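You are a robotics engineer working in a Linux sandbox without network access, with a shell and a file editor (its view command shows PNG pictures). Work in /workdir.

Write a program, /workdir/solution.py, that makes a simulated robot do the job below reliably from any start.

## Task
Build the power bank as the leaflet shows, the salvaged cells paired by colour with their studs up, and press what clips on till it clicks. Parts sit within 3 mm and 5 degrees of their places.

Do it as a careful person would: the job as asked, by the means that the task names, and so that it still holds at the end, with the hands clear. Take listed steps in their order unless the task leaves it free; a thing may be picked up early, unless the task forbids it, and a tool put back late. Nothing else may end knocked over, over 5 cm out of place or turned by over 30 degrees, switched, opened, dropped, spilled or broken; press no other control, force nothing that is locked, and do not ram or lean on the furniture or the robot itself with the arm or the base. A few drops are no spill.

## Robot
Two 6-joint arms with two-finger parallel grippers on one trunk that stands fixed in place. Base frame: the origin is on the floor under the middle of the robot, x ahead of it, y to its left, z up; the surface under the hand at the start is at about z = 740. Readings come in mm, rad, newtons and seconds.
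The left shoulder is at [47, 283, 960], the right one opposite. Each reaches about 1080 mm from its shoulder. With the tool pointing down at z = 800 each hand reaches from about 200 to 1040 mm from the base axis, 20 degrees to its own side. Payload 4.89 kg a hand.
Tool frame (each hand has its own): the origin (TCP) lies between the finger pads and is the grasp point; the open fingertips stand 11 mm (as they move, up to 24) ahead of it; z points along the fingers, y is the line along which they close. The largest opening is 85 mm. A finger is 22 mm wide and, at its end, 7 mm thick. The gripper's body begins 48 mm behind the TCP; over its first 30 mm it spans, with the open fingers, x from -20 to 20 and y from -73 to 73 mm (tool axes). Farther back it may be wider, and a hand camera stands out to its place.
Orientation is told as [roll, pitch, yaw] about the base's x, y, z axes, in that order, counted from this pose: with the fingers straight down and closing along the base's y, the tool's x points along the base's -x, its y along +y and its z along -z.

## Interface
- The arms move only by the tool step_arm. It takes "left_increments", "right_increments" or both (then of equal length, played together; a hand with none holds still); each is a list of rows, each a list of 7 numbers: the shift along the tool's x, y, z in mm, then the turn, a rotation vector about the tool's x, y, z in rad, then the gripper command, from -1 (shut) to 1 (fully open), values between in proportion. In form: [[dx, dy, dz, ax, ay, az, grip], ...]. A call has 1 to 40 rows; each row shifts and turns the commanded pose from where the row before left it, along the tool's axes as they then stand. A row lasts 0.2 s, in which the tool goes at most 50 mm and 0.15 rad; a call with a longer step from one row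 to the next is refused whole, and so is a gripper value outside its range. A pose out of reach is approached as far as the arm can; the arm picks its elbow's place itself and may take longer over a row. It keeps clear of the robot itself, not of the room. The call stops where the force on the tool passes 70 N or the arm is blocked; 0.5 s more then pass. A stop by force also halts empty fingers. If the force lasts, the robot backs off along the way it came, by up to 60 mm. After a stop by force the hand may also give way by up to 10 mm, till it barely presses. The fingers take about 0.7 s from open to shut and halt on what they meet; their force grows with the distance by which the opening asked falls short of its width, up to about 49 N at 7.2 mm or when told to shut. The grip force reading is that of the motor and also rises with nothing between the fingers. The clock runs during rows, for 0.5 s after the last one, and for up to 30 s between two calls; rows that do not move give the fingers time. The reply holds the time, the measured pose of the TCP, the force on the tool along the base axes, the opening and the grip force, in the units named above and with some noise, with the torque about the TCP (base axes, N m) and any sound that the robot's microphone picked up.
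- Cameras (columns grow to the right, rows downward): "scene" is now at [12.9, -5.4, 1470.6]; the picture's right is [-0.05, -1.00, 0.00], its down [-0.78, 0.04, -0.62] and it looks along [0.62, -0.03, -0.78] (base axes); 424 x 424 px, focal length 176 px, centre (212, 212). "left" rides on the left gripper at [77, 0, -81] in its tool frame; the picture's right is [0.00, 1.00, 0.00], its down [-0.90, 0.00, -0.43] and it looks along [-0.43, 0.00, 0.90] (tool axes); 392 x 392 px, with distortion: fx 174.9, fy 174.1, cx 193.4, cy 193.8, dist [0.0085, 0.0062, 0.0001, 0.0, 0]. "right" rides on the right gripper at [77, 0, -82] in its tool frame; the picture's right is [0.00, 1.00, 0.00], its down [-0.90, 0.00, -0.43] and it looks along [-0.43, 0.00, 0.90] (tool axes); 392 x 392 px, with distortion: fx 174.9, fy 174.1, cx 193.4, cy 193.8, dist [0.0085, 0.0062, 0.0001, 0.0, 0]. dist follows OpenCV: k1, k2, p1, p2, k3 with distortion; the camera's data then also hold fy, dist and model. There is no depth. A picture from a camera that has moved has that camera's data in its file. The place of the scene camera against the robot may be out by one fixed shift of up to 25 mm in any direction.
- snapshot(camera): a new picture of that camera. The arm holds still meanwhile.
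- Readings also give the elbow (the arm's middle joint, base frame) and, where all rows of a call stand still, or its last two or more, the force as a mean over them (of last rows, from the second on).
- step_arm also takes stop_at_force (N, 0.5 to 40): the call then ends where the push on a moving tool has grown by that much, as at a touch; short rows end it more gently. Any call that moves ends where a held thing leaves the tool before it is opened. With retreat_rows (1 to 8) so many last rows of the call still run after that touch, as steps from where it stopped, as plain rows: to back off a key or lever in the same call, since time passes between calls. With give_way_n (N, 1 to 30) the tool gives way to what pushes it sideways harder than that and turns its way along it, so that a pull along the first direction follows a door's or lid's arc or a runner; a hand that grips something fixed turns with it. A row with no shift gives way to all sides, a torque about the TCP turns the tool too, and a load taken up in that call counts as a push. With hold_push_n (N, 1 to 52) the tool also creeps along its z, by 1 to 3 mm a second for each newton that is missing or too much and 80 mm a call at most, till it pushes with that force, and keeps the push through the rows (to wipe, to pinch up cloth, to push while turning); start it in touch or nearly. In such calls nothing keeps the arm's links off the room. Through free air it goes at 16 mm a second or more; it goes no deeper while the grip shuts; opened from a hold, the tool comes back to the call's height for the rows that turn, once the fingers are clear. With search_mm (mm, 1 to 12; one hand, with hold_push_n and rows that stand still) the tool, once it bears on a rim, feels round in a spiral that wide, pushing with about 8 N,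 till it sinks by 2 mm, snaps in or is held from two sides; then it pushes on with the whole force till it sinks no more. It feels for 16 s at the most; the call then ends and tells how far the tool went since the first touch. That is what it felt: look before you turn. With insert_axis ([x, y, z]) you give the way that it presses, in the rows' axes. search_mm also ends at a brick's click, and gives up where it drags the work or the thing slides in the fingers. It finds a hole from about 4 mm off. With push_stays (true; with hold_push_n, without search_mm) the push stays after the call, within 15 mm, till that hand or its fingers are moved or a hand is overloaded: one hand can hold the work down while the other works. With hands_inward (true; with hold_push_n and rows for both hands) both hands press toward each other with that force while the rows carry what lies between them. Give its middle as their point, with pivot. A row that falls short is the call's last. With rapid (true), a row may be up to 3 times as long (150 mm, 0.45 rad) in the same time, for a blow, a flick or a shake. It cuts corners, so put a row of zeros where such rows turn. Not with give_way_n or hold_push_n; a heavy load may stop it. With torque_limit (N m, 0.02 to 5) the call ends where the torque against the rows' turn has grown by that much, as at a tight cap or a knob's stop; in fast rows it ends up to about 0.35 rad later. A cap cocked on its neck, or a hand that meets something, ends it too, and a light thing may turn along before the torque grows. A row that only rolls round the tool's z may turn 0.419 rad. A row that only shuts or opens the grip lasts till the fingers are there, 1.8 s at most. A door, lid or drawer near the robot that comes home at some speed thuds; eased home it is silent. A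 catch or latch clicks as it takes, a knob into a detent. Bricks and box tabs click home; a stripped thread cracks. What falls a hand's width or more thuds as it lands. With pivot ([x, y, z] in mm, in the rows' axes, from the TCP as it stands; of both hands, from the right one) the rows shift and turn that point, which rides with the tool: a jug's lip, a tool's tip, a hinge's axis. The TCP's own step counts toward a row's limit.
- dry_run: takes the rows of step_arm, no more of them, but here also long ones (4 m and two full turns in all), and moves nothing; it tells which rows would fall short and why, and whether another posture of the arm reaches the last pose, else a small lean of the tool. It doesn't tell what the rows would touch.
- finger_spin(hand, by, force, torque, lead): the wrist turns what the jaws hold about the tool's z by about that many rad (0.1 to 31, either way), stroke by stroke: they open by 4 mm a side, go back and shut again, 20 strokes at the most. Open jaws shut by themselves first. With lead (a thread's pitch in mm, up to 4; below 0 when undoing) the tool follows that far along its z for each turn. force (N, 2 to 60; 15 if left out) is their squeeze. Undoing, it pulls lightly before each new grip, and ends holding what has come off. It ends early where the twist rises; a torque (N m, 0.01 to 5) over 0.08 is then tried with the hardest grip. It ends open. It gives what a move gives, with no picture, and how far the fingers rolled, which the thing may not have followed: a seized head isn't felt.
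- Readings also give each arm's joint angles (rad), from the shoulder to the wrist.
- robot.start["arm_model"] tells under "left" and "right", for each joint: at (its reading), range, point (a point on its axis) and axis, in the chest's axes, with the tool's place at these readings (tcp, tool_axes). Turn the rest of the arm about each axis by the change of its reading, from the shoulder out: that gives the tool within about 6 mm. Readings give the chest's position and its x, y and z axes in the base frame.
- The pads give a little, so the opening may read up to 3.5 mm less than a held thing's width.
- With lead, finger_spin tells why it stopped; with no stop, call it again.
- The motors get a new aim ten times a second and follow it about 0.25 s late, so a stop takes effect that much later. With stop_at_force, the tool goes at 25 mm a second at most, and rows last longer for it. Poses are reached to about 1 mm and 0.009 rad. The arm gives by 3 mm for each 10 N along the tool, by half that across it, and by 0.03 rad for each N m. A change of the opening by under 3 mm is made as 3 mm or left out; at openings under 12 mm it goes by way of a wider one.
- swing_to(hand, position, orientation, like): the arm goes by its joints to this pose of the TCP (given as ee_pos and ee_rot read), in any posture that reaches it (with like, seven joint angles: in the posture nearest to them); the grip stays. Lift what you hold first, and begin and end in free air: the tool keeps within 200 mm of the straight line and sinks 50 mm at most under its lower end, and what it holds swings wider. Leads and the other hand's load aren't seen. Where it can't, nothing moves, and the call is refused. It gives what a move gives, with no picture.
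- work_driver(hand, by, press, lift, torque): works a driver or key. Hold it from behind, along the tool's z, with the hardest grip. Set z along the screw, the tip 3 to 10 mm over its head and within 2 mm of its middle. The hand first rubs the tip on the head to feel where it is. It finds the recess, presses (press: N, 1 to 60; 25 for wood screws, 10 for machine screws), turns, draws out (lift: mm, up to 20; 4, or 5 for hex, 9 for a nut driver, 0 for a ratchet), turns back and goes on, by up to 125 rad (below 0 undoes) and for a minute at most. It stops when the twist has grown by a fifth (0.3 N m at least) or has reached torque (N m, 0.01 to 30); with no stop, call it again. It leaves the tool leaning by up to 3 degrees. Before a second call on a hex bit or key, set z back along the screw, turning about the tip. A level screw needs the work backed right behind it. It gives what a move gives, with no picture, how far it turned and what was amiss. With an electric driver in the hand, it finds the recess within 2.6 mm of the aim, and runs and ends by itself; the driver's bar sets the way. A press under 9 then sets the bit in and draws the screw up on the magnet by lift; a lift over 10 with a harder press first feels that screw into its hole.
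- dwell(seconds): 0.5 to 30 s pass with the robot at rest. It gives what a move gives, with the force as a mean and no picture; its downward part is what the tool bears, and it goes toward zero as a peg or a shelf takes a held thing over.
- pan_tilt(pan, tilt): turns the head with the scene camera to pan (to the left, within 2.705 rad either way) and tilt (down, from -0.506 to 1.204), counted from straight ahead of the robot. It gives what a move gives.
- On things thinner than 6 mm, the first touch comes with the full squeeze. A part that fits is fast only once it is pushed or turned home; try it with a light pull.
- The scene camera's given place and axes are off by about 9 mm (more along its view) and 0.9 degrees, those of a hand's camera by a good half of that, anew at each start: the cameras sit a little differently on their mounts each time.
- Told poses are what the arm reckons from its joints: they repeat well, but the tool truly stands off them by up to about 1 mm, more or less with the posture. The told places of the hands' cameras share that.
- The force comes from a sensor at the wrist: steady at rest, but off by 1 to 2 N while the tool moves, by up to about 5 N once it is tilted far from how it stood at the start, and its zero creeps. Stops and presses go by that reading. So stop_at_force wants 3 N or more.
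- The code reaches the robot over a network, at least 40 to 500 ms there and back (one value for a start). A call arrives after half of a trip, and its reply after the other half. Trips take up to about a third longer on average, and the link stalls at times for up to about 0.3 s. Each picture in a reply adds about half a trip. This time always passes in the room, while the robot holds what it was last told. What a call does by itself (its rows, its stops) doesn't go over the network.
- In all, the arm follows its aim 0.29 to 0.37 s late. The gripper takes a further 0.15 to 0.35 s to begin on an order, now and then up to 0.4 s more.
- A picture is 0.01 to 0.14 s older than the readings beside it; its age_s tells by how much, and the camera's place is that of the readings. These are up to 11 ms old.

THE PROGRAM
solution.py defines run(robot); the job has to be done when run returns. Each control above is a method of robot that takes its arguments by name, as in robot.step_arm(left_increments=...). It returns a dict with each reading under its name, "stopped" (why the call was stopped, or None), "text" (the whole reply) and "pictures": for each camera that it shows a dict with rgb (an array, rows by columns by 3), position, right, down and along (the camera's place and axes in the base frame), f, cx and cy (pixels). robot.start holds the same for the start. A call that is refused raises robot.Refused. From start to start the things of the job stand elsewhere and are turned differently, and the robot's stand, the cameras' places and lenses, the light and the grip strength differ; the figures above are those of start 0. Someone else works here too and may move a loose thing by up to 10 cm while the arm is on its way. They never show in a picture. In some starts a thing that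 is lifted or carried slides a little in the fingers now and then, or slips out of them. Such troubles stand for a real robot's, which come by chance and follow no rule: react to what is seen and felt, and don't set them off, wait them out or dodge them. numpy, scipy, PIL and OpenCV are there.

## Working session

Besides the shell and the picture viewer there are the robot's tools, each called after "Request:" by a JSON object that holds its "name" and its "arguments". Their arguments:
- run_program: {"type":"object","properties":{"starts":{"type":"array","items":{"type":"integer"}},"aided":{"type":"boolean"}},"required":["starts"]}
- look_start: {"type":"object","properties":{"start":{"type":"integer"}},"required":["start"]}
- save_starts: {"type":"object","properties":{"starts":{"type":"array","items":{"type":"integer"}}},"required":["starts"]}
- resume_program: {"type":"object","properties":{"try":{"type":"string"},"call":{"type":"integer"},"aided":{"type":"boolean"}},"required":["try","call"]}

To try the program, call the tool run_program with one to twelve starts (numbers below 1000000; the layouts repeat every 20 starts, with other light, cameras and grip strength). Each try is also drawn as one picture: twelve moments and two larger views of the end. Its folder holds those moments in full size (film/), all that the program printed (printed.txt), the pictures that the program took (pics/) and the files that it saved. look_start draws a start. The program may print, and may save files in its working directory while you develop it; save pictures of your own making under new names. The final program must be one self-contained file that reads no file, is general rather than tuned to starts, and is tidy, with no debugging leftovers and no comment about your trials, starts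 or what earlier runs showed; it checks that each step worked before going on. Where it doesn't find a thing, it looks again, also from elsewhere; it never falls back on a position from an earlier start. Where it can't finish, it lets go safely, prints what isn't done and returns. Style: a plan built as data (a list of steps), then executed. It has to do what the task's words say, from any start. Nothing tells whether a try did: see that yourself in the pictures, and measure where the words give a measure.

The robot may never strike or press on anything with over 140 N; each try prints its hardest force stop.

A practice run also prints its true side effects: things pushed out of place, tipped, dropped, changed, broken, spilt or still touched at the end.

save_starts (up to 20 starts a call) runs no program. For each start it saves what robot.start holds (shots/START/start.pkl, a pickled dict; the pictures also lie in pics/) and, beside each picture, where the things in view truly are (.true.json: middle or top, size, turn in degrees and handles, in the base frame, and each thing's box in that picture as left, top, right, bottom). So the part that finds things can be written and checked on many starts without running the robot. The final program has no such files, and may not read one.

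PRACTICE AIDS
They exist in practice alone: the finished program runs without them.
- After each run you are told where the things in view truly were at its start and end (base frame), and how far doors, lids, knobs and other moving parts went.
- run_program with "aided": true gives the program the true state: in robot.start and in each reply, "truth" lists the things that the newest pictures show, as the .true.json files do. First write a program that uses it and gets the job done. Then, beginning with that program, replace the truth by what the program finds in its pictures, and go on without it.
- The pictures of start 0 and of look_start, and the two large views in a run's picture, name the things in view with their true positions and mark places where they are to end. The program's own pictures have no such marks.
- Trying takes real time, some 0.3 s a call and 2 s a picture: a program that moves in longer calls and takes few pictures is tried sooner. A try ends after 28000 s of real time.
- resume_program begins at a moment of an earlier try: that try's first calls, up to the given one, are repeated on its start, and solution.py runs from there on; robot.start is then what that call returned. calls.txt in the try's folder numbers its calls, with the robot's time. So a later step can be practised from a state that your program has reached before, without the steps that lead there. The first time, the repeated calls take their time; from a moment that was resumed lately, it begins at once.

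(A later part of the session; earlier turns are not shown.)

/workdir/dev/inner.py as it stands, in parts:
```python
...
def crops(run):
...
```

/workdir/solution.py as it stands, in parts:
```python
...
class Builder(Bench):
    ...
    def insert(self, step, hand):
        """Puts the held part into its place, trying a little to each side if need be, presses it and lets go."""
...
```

View /tmp/a.png

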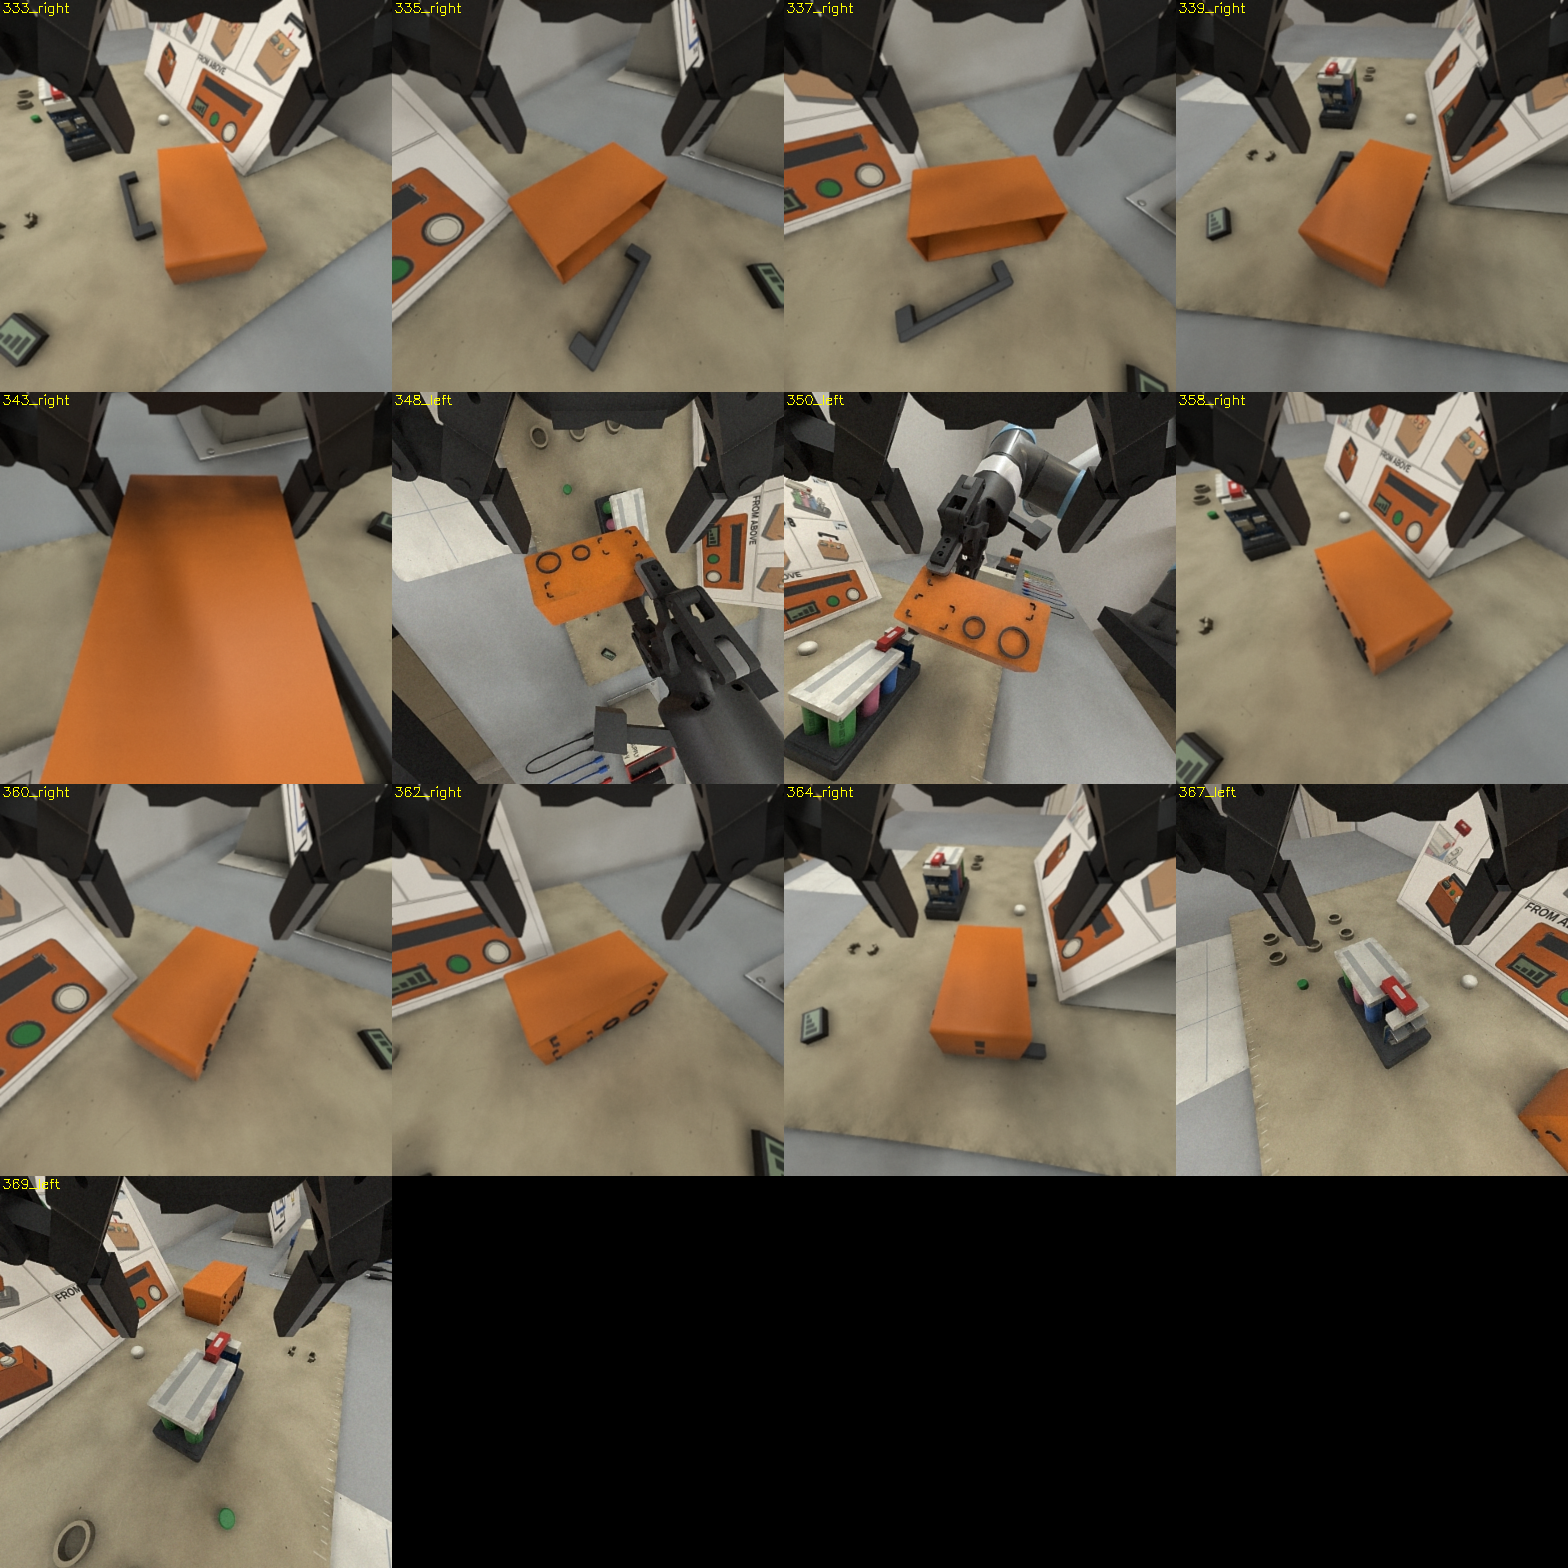

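View /tmp/c.png

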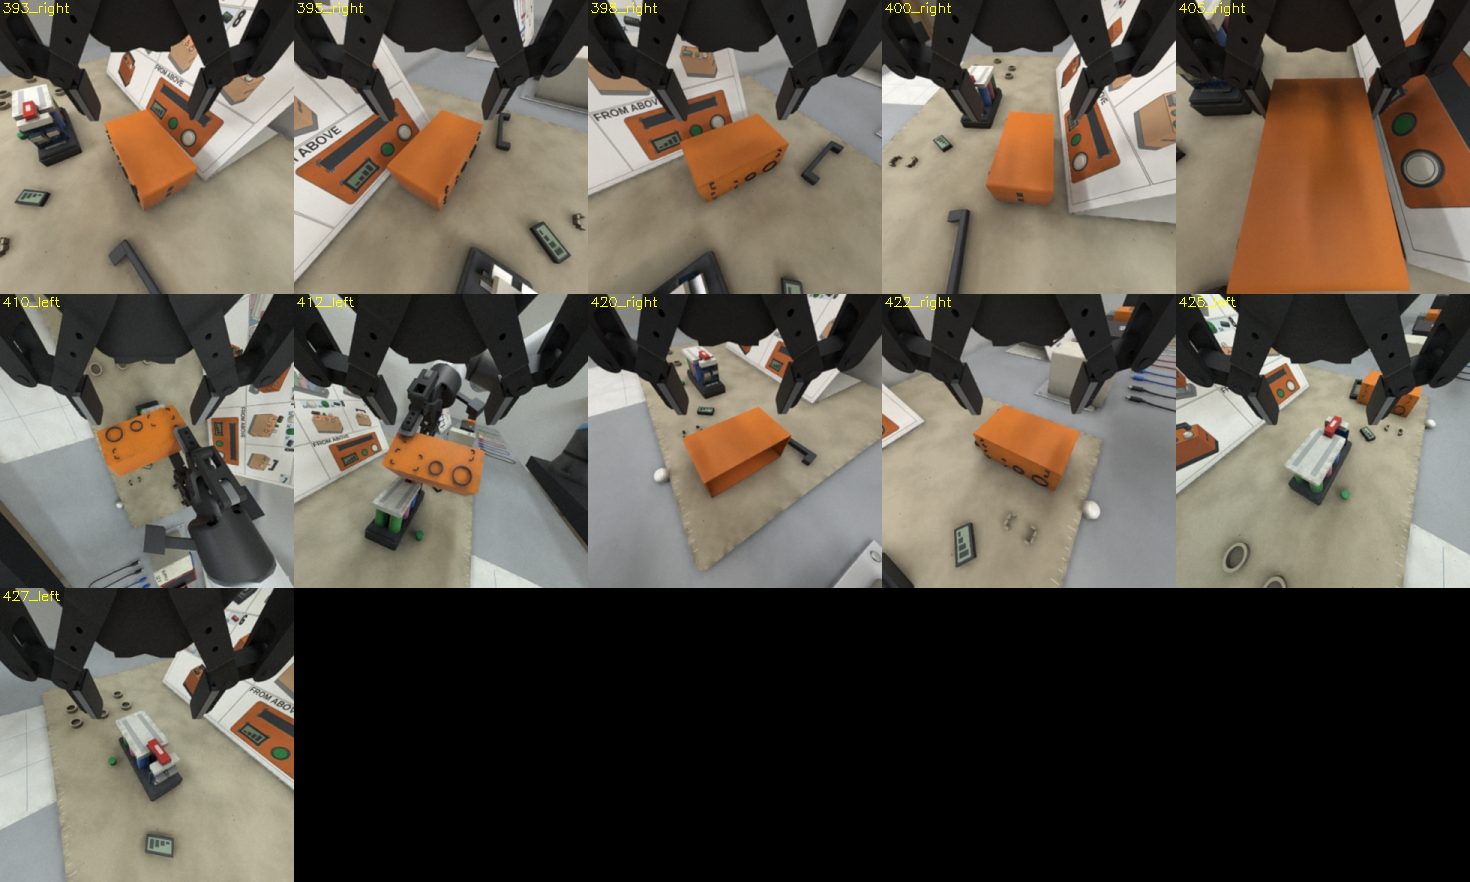

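```bash
cd /workdir; cp -r src dev/src_v6; cp solution.py dev/solution_030.py
```

```text
(no output)
```

Request:
{"name": "run_program", "arguments": {"starts": [1300,1402,1503,1604,1705,1806,1908,2019,2117,2201,2316,2413]}}

```text
start 1300: the program ran to its end; ended at 1064 s after 519 calls; force stops 0; side effects: none; picture: runs/031_start1300/film.png
truly, at the start (base frame, mm): green round cell middle [577.0, 244.0, 778.0], turned -47.0 degrees; green round cell middle [669.0, 119.0, 778.0], turned -23.0 degrees; pink round cell middle [600.0, 283.0, 778.0], turned -109.0 degrees; pink round cell middle [559.0, 160.0, 778.0], turned -90.0 degrees; blue round cell middle [672.0, 259.0, 778.0], turned -100.0 degrees; blue round cell middle [630.0, 192.0, 778.0], turned 39.0 degrees; white contact plate middle [764.0, 276.0, 751.0], turned -118.0 degrees; blue power board middle [640.0, -108.0, 755.0], turned -158.0 degrees; red fuse link middle [423.0, 119.0, 744.0], turned -153.0 degrees; orange power bank cover middle [666.0, -279.0, 775.0], turned -14.0 degrees; charge display middle [760.0, -99.0, 750.0], turned -19.0 degrees; green power button middle [768.0, 192.0, 751.0], turned 176.0 degrees; white torch lens middle [791.0, -45.0, 753.0], turned -24.0 degrees; black carrying handle middle [552.0, -186.0, 752.0], turned 27.0 degrees; power bank base middle [649.0, 0.0, 757.0], turned -90.0 degrees; leaflet middle [918.0, 0.0, 879.0], turned -90.0 degrees
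truly, at the end (base frame, mm): orange power bank cover middle [651.0, -1.0, 798.0], turned -90.0 degrees; charge display middle [638.0, 33.0, 837.0], turned -90.0 degrees; green power button middle [638.0, -7.0, 837.0], turned 149.0 degrees; white torch lens middle [638.0, -41.0, 839.0], turned -24.0 degrees; black carrying handle middle [668.0, -1.0, 843.0], turned 90.0 degrees; black barrel plug middle [458.0, -504.0, 745.0], turned -90.0 degrees; black barrel plug middle [458.0, -556.0, 745.0], turned -90.0 degrees; black lead middle [352.0, -530.0, 742.0]; blue slim plug middle [457.0, -620.0, 744.0], turned -90.0 degrees; blue lead middle [353.0, -646.0, 742.0]; blue wide plug middle [458.0, -672.0, 744.0], turned -90.0 degrees; red slim plug middle [457.0, -736.0, 744.0], turned -90.0 degrees
blue cell: the blue cell slipped out of the fingers
cover: the cover is not held as it should be
The power bank is built.

start 1402: the program ran to its end; ended at 1418 s after 686 calls; force stops 0; side effects: none; picture: runs/031_start1402/film.png
truly, at the start (base frame, mm): green round cell middle [509.0, 115.0, 778.0], turned -90.0 degrees; green round cell middle [640.0, 8.0, 778.0], turned 93.0 degrees; pink round cell middle [559.0, 200.0, 778.0], turned -32.0 degrees; pink round cell middle [509.0, 60.0, 778.0], turned -90.0 degrees; blue round cell middle [680.0, 160.0, 778.0], turned -55.0 degrees; blue round cell middle [574.0, 96.0, 778.0], turned 118.0 degrees; white contact plate middle [714.0, 90.0, 751.0], turned -90.0 degrees; blue power board middle [543.0, -223.0, 755.0], turned -48.0 degrees; red fuse link middle [440.0, 20.0, 747.0], turned -114.0 degrees; orange power bank cover middle [691.0, -362.0, 775.0], turned 8.0 degrees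; charge display middle [470.0, -156.0, 750.0], turned 179.0 degrees; green power button middle [441.0, -97.0, 745.0], turned 134.0 degrees; white torch lens middle [551.0, -284.0, 753.0], turned -16.0 degrees; black carrying handle middle [694.0, -171.0, 752.0], turned 88.0 degrees; power bank base middle [599.0, -100.0, 757.0], turned -90.0 degrees; beige work board middle [709.0, -100.0, 747.0], turned -90.0 degrees
truly, at the end (base frame, mm): orange power bank cover middle [602.0, -100.0, 798.0], turned -90.0 degrees; charge display middle [589.0, -66.0, 837.0], turned -90.0 degrees; green power button middle [589.0, -106.0, 837.0], turned 108.0 degrees; white torch lens middle [588.0, -140.0, 839.0], turned 18.0 degrees; black carrying handle middle [619.0, -100.0, 843.0], turned 89.0 degrees; black barrel plug middle [408.0, -604.0, 745.0], turned -90.0 degrees; black barrel plug middle [408.0, -656.0, 745.0], turned -90.0 degrees; black lead middle [302.0, -630.0, 742.0]; blue slim plug middle [407.0, -720.0, 744.0], turned -90.0 degrees; blue wide plug middle [408.0, -772.0, 744.0], turned -90.0 degrees; blue lead middle [303.0, -746.0, 742.0]
board: the board is not between the fingers
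board: the board does not go in
board: the board is not held as it should be
The power bank is built.

start 1503: the program ran to its end; ended at 798 s after 449 calls; force stops 0; side effects: none; picture: runs/031_start1503/film.png
truly, at the start (base frame, mm): green round cell middle [582.0, 163.0, 778.0], turned 70.0 degrees; green round cell middle [676.0, 40.0, 778.0], turned -26.0 degrees; pink round cell middle [605.0, 238.0, 778.0], turned -141.0 degrees; pink round cell middle [561.0, 49.0, 778.0], turned -90.0 degrees; blue round cell middle [667.0, 193.0, 778.0], turned -15.0 degrees; blue round cell middle [597.0, 106.0, 778.0], turned -15.0 degrees; white contact plate middle [693.0, 297.0, 751.0], turned -127.0 degrees; blue power board middle [720.0, -133.0, 755.0], turned -34.0 degrees; red fuse link middle [523.0, 86.0, 750.0], turned 77.0 degrees; orange power bank cover middle [761.0, -313.0, 775.0], turned 104.0 degrees; charge display middle [517.0, -291.0, 750.0], turned -148.0 degrees; green power button middle [549.0, -60.0, 751.0], turned -90.0 degrees; white torch lens middle [573.0, -162.0, 753.0], turned 82.0 degrees; black carrying handle middle [646.0, -294.0, 752.0], turned -170.0 degrees; power bank base middle [649.0, -50.0, 757.0], turned -90.0 degrees; black barrel plug middle [458.0, -554.0, 745.0], turned -90.0 degrees
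truly, at the end (base frame, mm): orange power bank cover middle [651.0, -51.0, 798.0], turned -90.0 degrees; charge display middle [637.0, -17.0, 837.0], turned -90.0 degrees; green power button middle [638.0, -57.0, 837.0], turned -118.0 degrees; white torch lens middle [638.0, -91.0, 839.0], turned 38.0 degrees; black carrying handle middle [668.0, -51.0, 843.0], turned 90.0 degrees; black barrel plug middle [458.0, -554.0, 745.0], turned -90.0 degrees; black barrel plug middle [458.0, -606.0, 745.0], turned -90.0 degrees; black lead middle [352.0, -580.0, 742.0]; blue slim plug middle [457.0, -670.0, 744.0], turned -90.0 degrees; blue lead middle [353.0, -696.0, 742.0]; blue wide plug middle [458.0, -722.0, 744.0], turned -90.0 degrees; red slim plug middle [457.0, -786.0, 744.0], turned -90.0 degrees
The power bank is built.

start 1604: the program ran to its end; ended at 962 s after 506 calls; force stops 0; side effects: none; picture: runs/031_start1604/film.png
truly, at the start (base frame, mm): green round cell middle [559.0, 265.0, 778.0], turned -90.0 degrees; green round cell middle [682.0, 237.0, 778.0], turned -96.0 degrees; pink round cell middle [601.0, 448.0, 772.0], turned 46.0 degrees; pink round cell middle [559.0, 210.0, 778.0], turned -90.0 degrees; blue round cell middle [681.0, 308.0, 778.0], turned -109.0 degrees; blue round cell middle [598.0, 192.0, 778.0], turned -166.0 degrees; white contact plate middle [559.0, 107.0, 751.0], turned 132.0 degrees; blue power board middle [551.0, -247.0, 755.0], turned -106.0 degrees; red fuse link middle [489.0, 196.0, 744.0], turned 87.0 degrees; orange power bank cover middle [765.0, -67.0, 775.0], turned -98.0 degrees; charge display middle [510.0, -149.0, 750.0], turned -7.0 degrees; green power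 button middle [641.0, 256.0, 751.0], turned -174.0 degrees; white torch lens middle [654.0, -249.0, 753.0], turned -44.0 degrees; black carrying handle middle [632.0, -79.0, 752.0], turned 61.0 degrees; power bank base middle [649.0, 50.0, 757.0], turned -90.0 degrees; beige work board middle [759.0, 50.0, 747.0], turned -90.0 degrees
truly, at the end (base frame, mm): orange power bank cover middle [652.0, 50.0, 798.0], turned -90.0 degrees; charge display middle [639.0, 84.0, 837.0], turned -90.0 degrees; green power button middle [639.0, 44.0, 837.0], turned -170.0 degrees; white torch lens middle [640.0, 10.0, 839.0], turned -14.0 degrees; black carrying handle middle [669.0, 50.0, 843.0], turned 90.0 degrees; black barrel plug middle [458.0, -454.0, 745.0], turned -90.0 degrees; black barrel plug middle [458.0, -506.0, 745.0], turned -90.0 degrees; black lead middle [352.0, -480.0, 742.0]; blue slim plug middle [457.0, -570.0, 744.0], turned -90.0 degrees; blue lead middle [352.0, -596.0, 742.0]; blue wide plug middle [458.0, -622.0, 744.0], turned -90.0 degrees; red slim plug middle [457.0, -686.0, 744.0], turned -90.0 degrees
plate: the plate is not between the fingers
The power bank is built.

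start 1705: the program ran to its end; ended at 878 s after 453 calls; force stops 0; side effects: none; picture: runs/031_start1705/film.png
truly, at the start (base frame, mm): green round cell middle [559.0, 165.0, 778.0], turned -90.0 degrees; green round cell middle [713.0, 16.0, 778.0], turned -113.0 degrees; pink round cell middle [672.0, 197.0, 778.0], turned 112.0 degrees; pink round cell middle [622.0, 147.0, 778.0], turned -8.0 degrees; blue round cell middle [711.0, 173.0, 778.0], turned 37.0 degrees; blue round cell middle [654.0, 63.0, 778.0], turned 29.0 degrees; white contact plate middle [755.0, 93.0, 751.0], turned 168.0 degrees; blue power board middle [529.0, -234.0, 755.0], turned -4.0 degrees; red fuse link middle [430.0, -26.0, 744.0], turned 112.0 degrees; orange power bank cover middle [747.0, -174.0, 775.0], turned 88.0 degrees; charge display middle [768.0, -324.0, 750.0], turned -114.0 degrees; green power button middle [744.0, 215.0, 751.0], turned -124.0 degrees; white torch lens middle [627.0, -141.0, 753.0], turned -95.0 degrees; black carrying handle middle [561.0, -348.0, 752.0], turned 103.0 degrees; power bank base middle [649.0, -50.0, 757.0], turned -90.0 degrees; beige work board middle [759.0, -50.0, 747.0], turned -90.0 degrees
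truly, at the end (base frame, mm): orange power bank cover middle [653.0, -52.0, 798.0], turned -91.0 degrees; charge display middle [640.0, -18.0, 837.0], turned -91.0 degrees; green power button middle [640.0, -58.0, 837.0], turned -153.0 degrees; white torch lens middle [639.0, -92.0, 839.0], turned -151.0 degrees; black carrying handle middle [670.0, -52.0, 843.0], turned 90.0 degrees; black barrel plug middle [458.0, -554.0, 745.0], turned -90.0 degrees; black barrel plug middle [458.0, -606.0, 745.0], turned -90.0 degrees; black lead middle [352.0, -580.0, 742.0]; blue slim plug middle [457.0, -670.0, 744.0], turned -90.0 degrees; blue lead middle [352.0, -696.0, 742.0]; blue wide plug middle [458.0, -722.0, 744.0], turned -90.0 degrees; red slim plug middle [457.0, -786.0, 744.0], turned -90.0 degrees
The power bank is built.

start 1806: the program ran to its end; ended at 1050 s after 526 calls; force stops 0; side effects: none; picture: runs/031_start1806/film.png
truly, at the start (base frame, mm): green round cell middle [576.0, 280.0, 778.0], turned -15.0 degrees; green round cell middle [709.0, 206.0, 778.0], turned -14.0 degrees; pink round cell middle [656.0, 366.0, 778.0], turned -4.0 degrees; pink round cell middle [600.0, 160.0, 778.0], turned -14.0 degrees; blue round cell middle [740.0, 266.0, 778.0], turned 28.0 degrees; blue round cell middle [648.0, 174.0, 778.0], turned -118.0 degrees; white contact plate middle [763.0, 134.0, 751.0], turned 111.0 degrees; blue power board middle [653.0, -56.0, 755.0], turned -50.0 degrees; red fuse link middle [440.0, 142.0, 744.0], turned 148.0 degrees; orange power bank cover middle [670.0, -253.0, 775.0], turned 92.0 degrees; charge display middle [502.0, -166.0, 750.0], turned 1.0 degrees; green power button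 middle [702.0, 133.0, 751.0], turned 78.0 degrees; white torch lens middle [796.0, -152.0, 753.0], turned -168.0 degrees; black carrying handle middle [729.0, -44.0, 752.0], turned 130.0 degrees; power bank base middle [649.0, 50.0, 757.0], turned -90.0 degrees; beige work board middle [759.0, 50.0, 747.0], turned -90.0 degrees
truly, at the end (base frame, mm): orange power bank cover middle [649.0, 49.0, 798.0], turned -94.0 degrees; charge display middle [638.0, 83.0, 837.0], turned -92.0 degrees; green power button middle [636.0, 43.0, 837.0], turned 48.0 degrees; white torch lens middle [634.0, 9.0, 839.0], turned -143.0 degrees; black carrying handle middle [666.0, 47.0, 843.0], turned 86.0 degrees; black barrel plug middle [458.0, -506.0, 745.0], turned -90.0 degrees; black barrel plug middle [458.0, -454.0, 745.0], turned -90.0 degrees; black lead middle [352.0, -480.0, 742.0]; blue slim plug middle [457.0, -570.0, 744.0], turned -90.0 degrees; blue wide plug middle [458.0, -622.0, 744.0], turned -90.0 degrees; blue lead middle [352.0, -596.0, 742.0]; red slim plug middle [457.0, -686.0, 744.0], turned -90.0 degrees
blue cell: the blue cell slipped out of the fingers
blue cell: the blue cell is not held as it should be
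The power bank is built.

start 1908: the program ran to its end; ended at 3325 s after 1425 calls; force stops 0; side effects: none; picture: runs/031_start1908/film.png
truly, at the start (base frame, mm): green round cell middle [537.0, 204.0, 778.0], turned -69.0 degrees; green round cell middle [661.0, 127.0, 778.0], turned 50.0 degrees; pink round cell middle [582.0, 352.0, 772.0], turned -107.0 degrees; pink round cell middle [509.0, 160.0, 778.0], turned -90.0 degrees; blue round cell middle [716.0, 249.0, 778.0], turned -179.0 degrees; blue round cell middle [570.0, 132.0, 778.0], turned 13.0 degrees; white contact plate middle [472.0, 301.0, 751.0], turned 66.0 degrees; blue power board middle [459.0, -157.0, 755.0], turned -124.0 degrees; red fuse link middle [464.0, 55.0, 750.0], turned 57.0 degrees; orange power bank cover middle [459.0, -278.0, 775.0], turned 0.0 degrees; charge display middle [701.0, -272.0, 750.0], turned -69.0 degrees; green power button middle [659.0, -44.0, 751.0], turned 27.0 degrees; white torch lens middle [717.0, -140.0, 753.0], turned 91.0 degrees; black carrying handle middle [459.0, -229.0, 752.0], turned 0.0 degrees; power bank base middle [599.0, 0.0, 757.0], turned -90.0 degrees; beige work board middle [709.0, 0.0, 747.0], turned -90.0 degrees
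truly, at the end (base frame, mm): green round cell middle [586.0, 44.0, 781.0], turned -93.0 degrees; green round cell middle [613.0, 44.0, 781.0], turned 23.0 degrees; pink round cell middle [586.0, 17.0, 781.0], turned -146.0 degrees; pink round cell middle [613.0, 17.0, 781.0], turned -140.0 degrees; blue round cell middle [586.0, -10.0, 781.0], turned 104.0 degrees; blue round cell middle [613.0, -10.0, 781.0], turned -33.0 degrees; white contact plate middle [472.0, 301.0, 751.0], turned 66.0 degrees; blue power board middle [599.0, -47.0, 790.0], turned -90.0 degrees; red fuse link middle [464.0, 55.0, 750.0], turned 57.0 degrees; orange power bank cover middle [459.0, -278.0, 775.0], turned 0.0 degrees; green power button middle [659.0, -44.0, 751.0], turned 27.0 degrees; white torch lens middle [717.0, -140.0, 753.0], turned 91.0 degrees; black carrying handle middle [459.0, -229.0, 752.0], turned 0.0 degrees; black barrel plug middle [408.0, -504.0, 745.0], turned -90.0 degrees; black barrel plug middle [408.0, -556.0, 745.0], turned -90.0 degrees; blue slim plug middle [407.0, -620.0, 744.0], turned -90.0 degrees
green cell: the green cell slipped out of the fingers
pink cell: the pink cell slipped out of the fingers
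blue cell: the blue cell slipped out of the fingers
board: the board slipped out of the fingers
board: the board is not to be found
board: the board is not to be found
board: the board is not to be found
board: the board is not to be found
board: the board is not to be found
board: the board is not to be found
board: the board is not to be found
board: the board is not to be found
board: the board is not to be found
Not done: board, plate, fuse, cover, display, button, lens, handle

start 2019: the program ran to its end; ended at 923 s after 479 calls; force stops 0; side effects: none; picture: runs/031_start2019/film.png
truly, at the start (base frame, mm): green round cell middle [509.0, 215.0, 778.0], turned -90.0 degrees; green round cell middle [593.0, 147.0, 778.0], turned 64.0 degrees; pink round cell middle [569.0, 270.0, 778.0], turned -90.0 degrees; pink round cell middle [509.0, 160.0, 778.0], turned -90.0 degrees; blue round cell middle [586.0, 207.0, 778.0], turned -179.0 degrees; blue round cell middle [533.0, 98.0, 778.0], turned 134.0 degrees; white contact plate middle [718.0, 268.0, 751.0], turned 7.0 degrees; blue power board middle [454.0, -184.0, 752.0], turned -159.0 degrees; red fuse link middle [459.0, 181.0, 750.0], turned 175.0 degrees; orange power bank cover middle [668.0, -221.0, 775.0], turned 10.0 degrees; charge display middle [583.0, -116.0, 750.0], turned -11.0 degrees; green power button middle [716.0, 153.0, 751.0], turned 62.0 degrees; white torch lens middle [495.0, -269.0, 753.0], turned -61.0 degrees; black carrying handle middle [734.0, -86.0, 752.0], turned 78.0 degrees; power bank base middle [599.0, 0.0, 757.0], turned -90.0 degrees; beige work board middle [709.0, 0.0, 747.0], turned -90.0 degrees
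truly, at the end (base frame, mm): orange power bank cover middle [601.0, 0.0, 798.0], turned -90.0 degrees; charge display middle [587.0, 34.0, 837.0], turned -90.0 degrees; green power button middle [588.0, -6.0, 837.0], turned 64.0 degrees; white torch lens middle [588.0, -40.0, 839.0], turned -28.0 degrees; black carrying handle middle [618.0, 0.0, 843.0], turned 90.0 degrees; black barrel plug middle [408.0, -504.0, 745.0], turned -90.0 degrees; black barrel plug middle [408.0, -556.0, 745.0], turned -90.0 degrees; black lead middle [302.0, -530.0, 742.0]; blue slim plug middle [407.0, -620.0, 744.0], turned -90.0 degrees; blue wide plug middle [408.0, -672.0, 744.0], turned -90.0 degrees; blue lead middle [302.0, -646.0, 742.0]; red slim plug middle [407.0, -736.0, 744.0], turned -90.0 degrees
The power bank is built.

start 2117: the program ran to its end; ended at 1220 s after 525 calls; force stops 0; side effects: none; picture: runs/031_start2117/film.png
truly, at the start (base frame, mm): green round cell middle [559.0, 265.0, 778.0], turned -90.0 degrees; green round cell middle [703.0, 189.0, 778.0], turned -128.0 degrees; pink round cell middle [597.0, 325.0, 778.0], turned -136.0 degrees; pink round cell middle [559.0, 210.0, 778.0], turned -90.0 degrees; blue round cell middle [672.0, 305.0, 778.0], turned -141.0 degrees; blue round cell middle [654.0, 181.0, 778.0], turned 25.0 degrees; white contact plate middle [766.0, 145.0, 751.0], turned 92.0 degrees; blue power board middle [687.0, -245.0, 755.0], turned 178.0 degrees; red fuse link middle [503.0, 297.0, 750.0], turned -63.0 degrees; orange power bank cover middle [800.0, -244.0, 775.0], turned 27.0 degrees; charge display middle [571.0, -214.0, 750.0], turned -55.0 degrees; green power button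 middle [579.0, 137.0, 751.0], turned -115.0 degrees; white torch lens middle [781.0, 23.0, 753.0], turned -76.0 degrees; black carrying handle middle [682.0, -134.0, 752.0], turned -94.0 degrees; power bank base middle [649.0, 50.0, 757.0], turned -90.0 degrees; beige work board middle [759.0, 50.0, 747.0], turned -90.0 degrees
truly, at the end (base frame, mm): orange power bank cover middle [651.0, 52.0, 798.0], turned -90.0 degrees; charge display middle [638.0, 86.0, 837.0], turned -90.0 degrees; green power button middle [638.0, 46.0, 837.0], turned -112.0 degrees; white torch lens middle [638.0, 12.0, 839.0], turned -80.0 degrees; black carrying handle middle [668.0, 52.0, 843.0], turned 90.0 degrees; black barrel plug middle [458.0, -454.0, 745.0], turned -90.0 degrees; black barrel plug middle [458.0, -506.0, 745.0], turned -90.0 degrees; black lead middle [352.0, -480.0, 742.0]; blue slim plug middle [457.0, -570.0, 744.0], turned -90.0 degrees; blue lead middle [352.0, -596.0, 742.0]; blue wide plug middle [458.0, -622.0, 744.0], turned -90.0 degrees; red slim plug middle [457.0, -686.0, 744.0], turned -90.0 degrees
plate: the plate slipped out of the fingers
lens: the lens slipped out of the fingers
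The power bank is built.

start 2201: the program ran to its end; ended at 894 s after 475 calls; force stops 0; side effects: none; picture: runs/031_start2201/film.png
truly, at the start (base frame, mm): green round cell middle [544.0, 206.0, 778.0], turned 23.0 degrees; green round cell middle [619.0, 180.0, 778.0], turned 109.0 degrees; pink round cell middle [593.0, 277.0, 778.0], turned -101.0 degrees; pink round cell middle [509.0, 160.0, 778.0], turned -90.0 degrees; blue round cell middle [649.0, 239.0, 778.0], turned -13.0 degrees; blue round cell middle [582.0, 141.0, 778.0], turned -54.0 degrees; white contact plate middle [717.0, 231.0, 751.0], turned 113.0 degrees; blue power board middle [482.0, -283.0, 755.0], turned 76.0 degrees; red fuse link middle [445.0, 289.0, 748.0], turned 107.0 degrees; orange power bank cover middle [711.0, -139.0, 775.0], turned -92.0 degrees; charge display middle [555.0, -109.0, 750.0], turned 142.0 degrees; green power button middle [545.0, 30.0, 751.0], turned -91.0 degrees; white torch lens middle [441.0, -211.0, 750.0], turned -69.0 degrees; black carrying handle middle [642.0, -264.0, 752.0], turned 102.0 degrees; power bank base middle [599.0, 0.0, 757.0], turned -90.0 degrees; beige work board middle [709.0, 0.0, 747.0], turned -90.0 degrees
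truly, at the end (base frame, mm): orange power bank cover middle [601.0, 1.0, 798.0], turned -90.0 degrees; charge display middle [588.0, 35.0, 837.0], turned -89.0 degrees; green power button middle [588.0, -5.0, 837.0], turned -88.0 degrees; white torch lens middle [589.0, -39.0, 839.0], turned -32.0 degrees; black carrying handle middle [618.0, 1.0, 843.0], turned 90.0 degrees; black barrel plug middle [408.0, -504.0, 745.0], turned -90.0 degrees; black barrel plug middle [408.0, -556.0, 745.0], turned -90.0 degrees; blue slim plug middle [407.0, -620.0, 744.0], turned -90.0 degrees; black lead middle [302.0, -530.0, 742.0]; blue wide plug middle [408.0, -672.0, 744.0], turned -90.0 degrees; blue lead middle [302.0, -646.0, 742.0]; red slim plug middle [407.0, -736.0, 744.0], turned -90.0 degrees
The power bank is built.

start 2316: the program ran to its end; ended at 1116 s after 497 calls; force stops 0; side effects: none; picture: runs/031_start2316/film.png
truly, at the start (base frame, mm): green round cell middle [509.0, 165.0, 778.0], turned -90.0 degrees; green round cell middle [695.0, 69.0, 778.0], turned 36.0 degrees; pink round cell middle [552.0, 248.0, 778.0], turned 3.0 degrees; pink round cell middle [529.0, 65.0, 778.0], turned -122.0 degrees; blue round cell middle [611.0, 151.0, 778.0], turned -124.0 degrees; blue round cell middle [569.0, 110.0, 778.0], turned -90.0 degrees; white contact plate middle [699.0, 228.0, 751.0], turned 66.0 degrees; blue power board middle [513.0, -328.0, 755.0], turned 21.0 degrees; red fuse link middle [466.0, 175.0, 750.0], turned -70.0 degrees; orange power bank cover middle [705.0, -343.0, 775.0], turned 155.0 degrees; charge display middle [610.0, -148.0, 750.0], turned 86.0 degrees; green power button middle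 [730.0, -23.0, 751.0], turned -118.0 degrees; white torch lens middle [444.0, -197.0, 751.0], turned 179.0 degrees; black carrying handle middle [701.0, -184.0, 752.0], turned -81.0 degrees; power bank base middle [599.0, -50.0, 757.0], turned -90.0 degrees; beige work board middle [709.0, -50.0, 747.0], turned -90.0 degrees
truly, at the end (base frame, mm): orange power bank cover middle [603.0, -53.0, 798.0], turned -90.0 degrees; charge display middle [590.0, -19.0, 837.0], turned -90.0 degrees; green power button middle [590.0, -59.0, 837.0], turned -121.0 degrees; white torch lens middle [590.0, -93.0, 839.0], turned -153.0 degrees; black carrying handle middle [620.0, -53.0, 843.0], turned 90.0 degrees; black barrel plug middle [408.0, -554.0, 745.0], turned -90.0 degrees; black barrel plug middle [408.0, -606.0, 745.0], turned -90.0 degrees; black lead middle [302.0, -580.0, 742.0]; blue slim plug middle [407.0, -670.0, 744.0], turned -90.0 degrees; blue wide plug middle [408.0, -722.0, 744.0], turned -90.0 degrees; blue lead middle [302.0, -696.0, 742.0]; red slim plug middle [407.0, -786.0, 744.0], turned -90.0 degrees
board: the board slipped out of the fingers
The power bank is built.

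start 2413: the program ran to its end; ended at 990 s after 460 calls; force stops 0; side effects: none; picture: runs/031_start2413/film.png
truly, at the start (base frame, mm): green round cell middle [509.0, 215.0, 778.0], turned -90.0 degrees; green round cell middle [703.0, 119.0, 778.0], turned 159.0 degrees; pink round cell middle [557.0, 296.0, 778.0], turned 12.0 degrees; pink round cell middle [509.0, 160.0, 778.0], turned -90.0 degrees; blue round cell middle [603.0, 217.0, 778.0], turned -169.0 degrees; blue round cell middle [535.0, 91.0, 778.0], turned 95.0 degrees; white contact plate middle [630.0, 309.0, 751.0], turned 174.0 degrees; blue power board middle [435.0, -89.0, 752.0], turned -180.0 degrees; red fuse link middle [470.0, 7.0, 750.0], turned 69.0 degrees; orange power bank cover middle [596.0, -126.0, 775.0], turned -163.0 degrees; charge display middle [496.0, -99.0, 750.0], turned -87.0 degrees; green power button middle [677.0, 47.0, 751.0], turned 51.0 degrees; white torch lens middle [555.0, -302.0, 753.0], turned 103.0 degrees; black carrying handle middle [590.0, -237.0, 752.0], turned -19.0 degrees; power bank base middle [599.0, 0.0, 757.0], turned -90.0 degrees; beige work board middle [709.0, 0.0, 747.0], turned -90.0 degrees
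truly, at the end (base frame, mm): orange power bank cover middle [602.0, -1.0, 798.0], turned -90.0 degrees; charge display middle [589.0, 33.0, 837.0], turned -90.0 degrees; green power button middle [589.0, -7.0, 837.0], turned 23.0 degrees; white torch lens middle [589.0, -41.0, 839.0], turned 129.0 degrees; black carrying handle middle [619.0, -1.0, 843.0], turned 90.0 degrees; black barrel plug middle [408.0, -504.0, 745.0], turned -90.0 degrees; black barrel plug middle [408.0, -556.0, 745.0], turned -90.0 degrees; black lead middle [302.0, -530.0, 742.0]; blue slim plug middle [407.0, -620.0, 744.0], turned -90.0 degrees; blue wide plug middle [408.0, -672.0, 744.0], turned -90.0 degrees; blue lead middle [302.0, -646.0, 742.0]; red slim plug middle [407.0, -736.0, 744.0], turned -90.0 degrees
The power bank is built.
```

```bash
cd /workdir; python3 - <<'E'
import sys,glob,cv2,numpy as np
sys.path.insert(0,'dev')
import inner
inner.centre=lambda run: np.array([599,-20,785.])
cs=inner.crops('runs/031_start1908')
print([f.split('/')[-1][:-4] for f,_ in cs])
ims=[]
for f,im in cs:
    n=int(f.split('/')[-1].split('_')[0])
    if 300<n<560:
        im=im.copy(); cv2.putText(im,f.split('/')[-1][:-4],(2,12),0,0.45,(0,255,255),1); ims.append(im)
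ims=ims[:24]
while len(ims)%6: ims.append(ims[0]*0)
cv2.imwrite('/tmp/inner.png',np.vstack([np.hstack(ims[i:i+6]) for i in range(0,len(ims),6)]))
E
sed -n 1186,1306p solution.py
```

```text
['016_right', '023_right', '026_right', '028_right', '032_left', '040_left', '042_left', '045_left', '051_left', '066_left', '071_left', '074_left', '084_left', '096_left', '098_left', '1007_right', '1009_right', '1040_right', '1042_right', '1073_right', '1075_right', '1105_right', '1107_right', '1140_left', '1142_left', '114_left', '1171_right', '1173_right', '1204_right', '1206_right', '1237_right', '1239_right', '126_left', '1270_right', '1272_right', '129_left', '1303_right', '1305_right', '1335_right', '1337_right', '1368_right', '1370_right', '1401_right', '1403_right', '1434_right', '1436_right', '1466_right', '1468_right', '1499_right', '149_left', '1501_right', '152_left', '161_left', '171_left', '173_left', '187_left', '200_left', '202_left', '215_left', '225_left', '228_left', '241_left', '243_left', '245_left', '247_left', '269_left', '273_left', '276_left', '283_left', '293_left', '295_left', '323_left', '325_left', '327_left', '330_left', '360_right', '363_right', '394_right', '397_right', '428_right', '430_right', '463_right', '465_right', '496_right', '498_right', '530_right', '532_right', '563_right', '565_right', '597_right', '599_right', '630_right', '632_right', '663_right', '666_right', '696_right', '699_right', '730_right', '732_right', '764_left', '766_left', '796_right', '798_right', '829_right', '831_right', '833_right', '835_right', '837_right', '839_right', '871_right', '873_right', '904_right', '906_right', '941_right', '943_right', '973_right', '976_right']
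        return True

    def missing(self, kind):
        """How many parts of this kind are neither fitted nor known to lie about."""
        return sum(step.kind is kind for step in self.to_do) - sum(p.kind is kind for p in self.loose)

    def take_stock(self, views, round_):
        """Finds, roughly, the parts that are missing: the plain cases first."""
        area = PARTS_AREAS[min(round_, 1)] + self.ground.origin[:2, None]
        self.loose = [part for part in self.loose if part.quality > .5]
        for least, kind in product((.38, .3), KINDS.values()):
            for match in self.candidates(kind, views, area) if self.missing(kind) else []:
                taken = self.room([Body(CORE, pose(match.body.centre))], self.things()[len(NESTS):], 3) <= 0
                tried = any(apart(kind, lead.body, match.body)[0] < 8 for lead in self.false_leads if lead.kind is kind)
                if self.missing(kind) and match.quality > least and match.share > .1 and not taken and not tried:
                    self.loose.append(Part(kind, match.body, quality=match.quality))

    def ground_of(self, body):
        """What the body lies on."""
        over_work = (np.abs(apply(inv(self.base), body.centre)) < BASE.high + 5)[:2].all()
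        return Shelf(self.ground.origin, body.bottom) if over_work else self.ground

    def examine(self, part):
        """Looks at a part and its neighbours from close by. Gives the pictures, or none if it is not there."""
        spot, others, ground = part.body.centre, self.things(part), self.ground_of(part.body)
        hand = max(self.nearest(spot), key=lambda h: len(self.viewpoints(h, spot, others)))
        views, best = {}, Match(part.body, 0)
        for _ in range(2):
            views |= self.views_of(hand, spot, others, views)
            if views:
                best, *rest = recognise(part.kind, list(views.values()), spot, ground, others, part.doubt)
                if len(views) > 1 and best.sure and unrivalled(part.kind, best, rest):
                    break
        if not best.sure:
            self.loose.remove(part)
            self.false_leads.append(part)
            return []
        part.seen_at(best.body)
        part.quality, part.doubt, views = 1., 12., list(views.values())
        for neighbour in self.loose:
            if neighbour is not part and part.body.gap(neighbour.body, 50) < 50:
                match = recognise(neighbour.kind, views, neighbour.body.centre, self.ground, self.things(neighbour))[0]
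                if match.sure:
                    neighbour.seen_at(match.body)
        return views

    def survey(self, views=(), first_round=0):
        """Looks over the bench, from more places as long as parts are missing. Doubtful finds are examined."""
        views = list(views)
        for round_ in range(first_round, first_round + len(SURVEYS)):
            if round_ > first_round or not views:
                views += self.overview(round_)
            self.take_stock(views, round_)
            for part in [part for part in self.loose if part.quality <= .5]:
                self.examine(part)
            if not any(self.missing(kind) for kind in KINDS.values()):
                break

    def search_work(self, kind):
        """Looks for a missing part on top of the work."""
        views, found = self.locate_work(self.nearest(self.work.centre)[0]), []
        for x in (-42, 0, 42):
            above = apply(self.base, grid([x], [-13, 0, 13], [200]))
            for level in {round(eye[2] - self.work.cast(eye, -Z[None])[0][0]) for eye in above}:
                found += recognise(kind, views, above[1], Shelf(self.ground.origin, level), self.things(), 25)[:1]
        best = max(found, key=lambda match: match.merit)
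        if best.sure:
            self.loose.append(Part(kind, best.body))

    def find(self, kind):
        """A loose part of this kind, with close pictures of it."""
        for round_ in range(4):
            if self.missing(kind):
                self.survey([], round_)
            if self.missing(kind):
                self.search_work(kind)
            parts = [part for part in self.loose if part.kind is kind]
            for part in sorted(parts, key=lambda p: np.linalg.norm(p.body.centre - self.work.centre))[:1]:
                views = self.examine(part)
                if views:
                    return part, views
            if round_ == 1:
                self.loose, self.false_leads = [], []
        raise Trouble(f'the {kind.name} is not to be found')

    def locate_work(self, hand):
        """Measures the base's pose with this hand, looking farther afield if it has moved. Gives the pictures."""
        kind = Kind('base', self.work.model, [Z], 1, [])
        for round_ in range(len(SURVEYS) + 1):
            others = self.things('work')
            views = list(self.views_of(hand, self.work.centre, others, distance=200).values())
            others += [body for h in self.hands for body in h.bodies()[1:]]
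            if views:
                work = fit_edges(self.work, views, others, (5, 5, .4, .02, .02, 3), reaches=(5, 4, 3, 2, 1.5, 1.5))
                match = rate(work, views, self.ground, others)
                if match.outline < .7:
                    match = max(match, recognise(kind, views, work.centre, self.ground, others, 25)[0],
                                key=lambda m: m.quality)
                if match.sure and match.body.pose[2, 2] > .99:
                    self.base, self.seen_by = upright(match.body).pose, hand
                    return views
            last, self.base = self.base, None
            try:
                found = self.candidates(kind, self.overview(round_), PARTS_AREAS[0] + last[:2, 3:])
            finally:
                self.base = last
            if found:
                self.base = upright(found[0].body).pose
        raise Trouble('the base is not to be found')


# ------------------------------------------------------------------------------------------ skills

SQUEEZE = 3.                            # how far under a part's width the fingers are set to carry it
HOVER = 12.                             # how far over the work a part is held to line it up
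ASIDE = [[(0, 0, 0), (0, 1.2, 0), (0, -1.2, 0), (1.2, 0, 0), (-1.2, 0, 0)],     # tries at entering: x, y and degrees
         [(0, 0, .8), (0, 0, -.8), (1.2, 1.2, 0), (-1.2, -1.2, 0), (1.2, -1.2, 0), (-1.2, 1.2, 0), (2.4, 0, 0),
          (-2.4, 0, 0)]]
ATTEMPTS = 10                           # at each step
PRESSES = ((12, 1.5), (24, 1.5), (34, 1.5), (40, 3.))   # force (N) and row length (mm) of ever firmer presses
```

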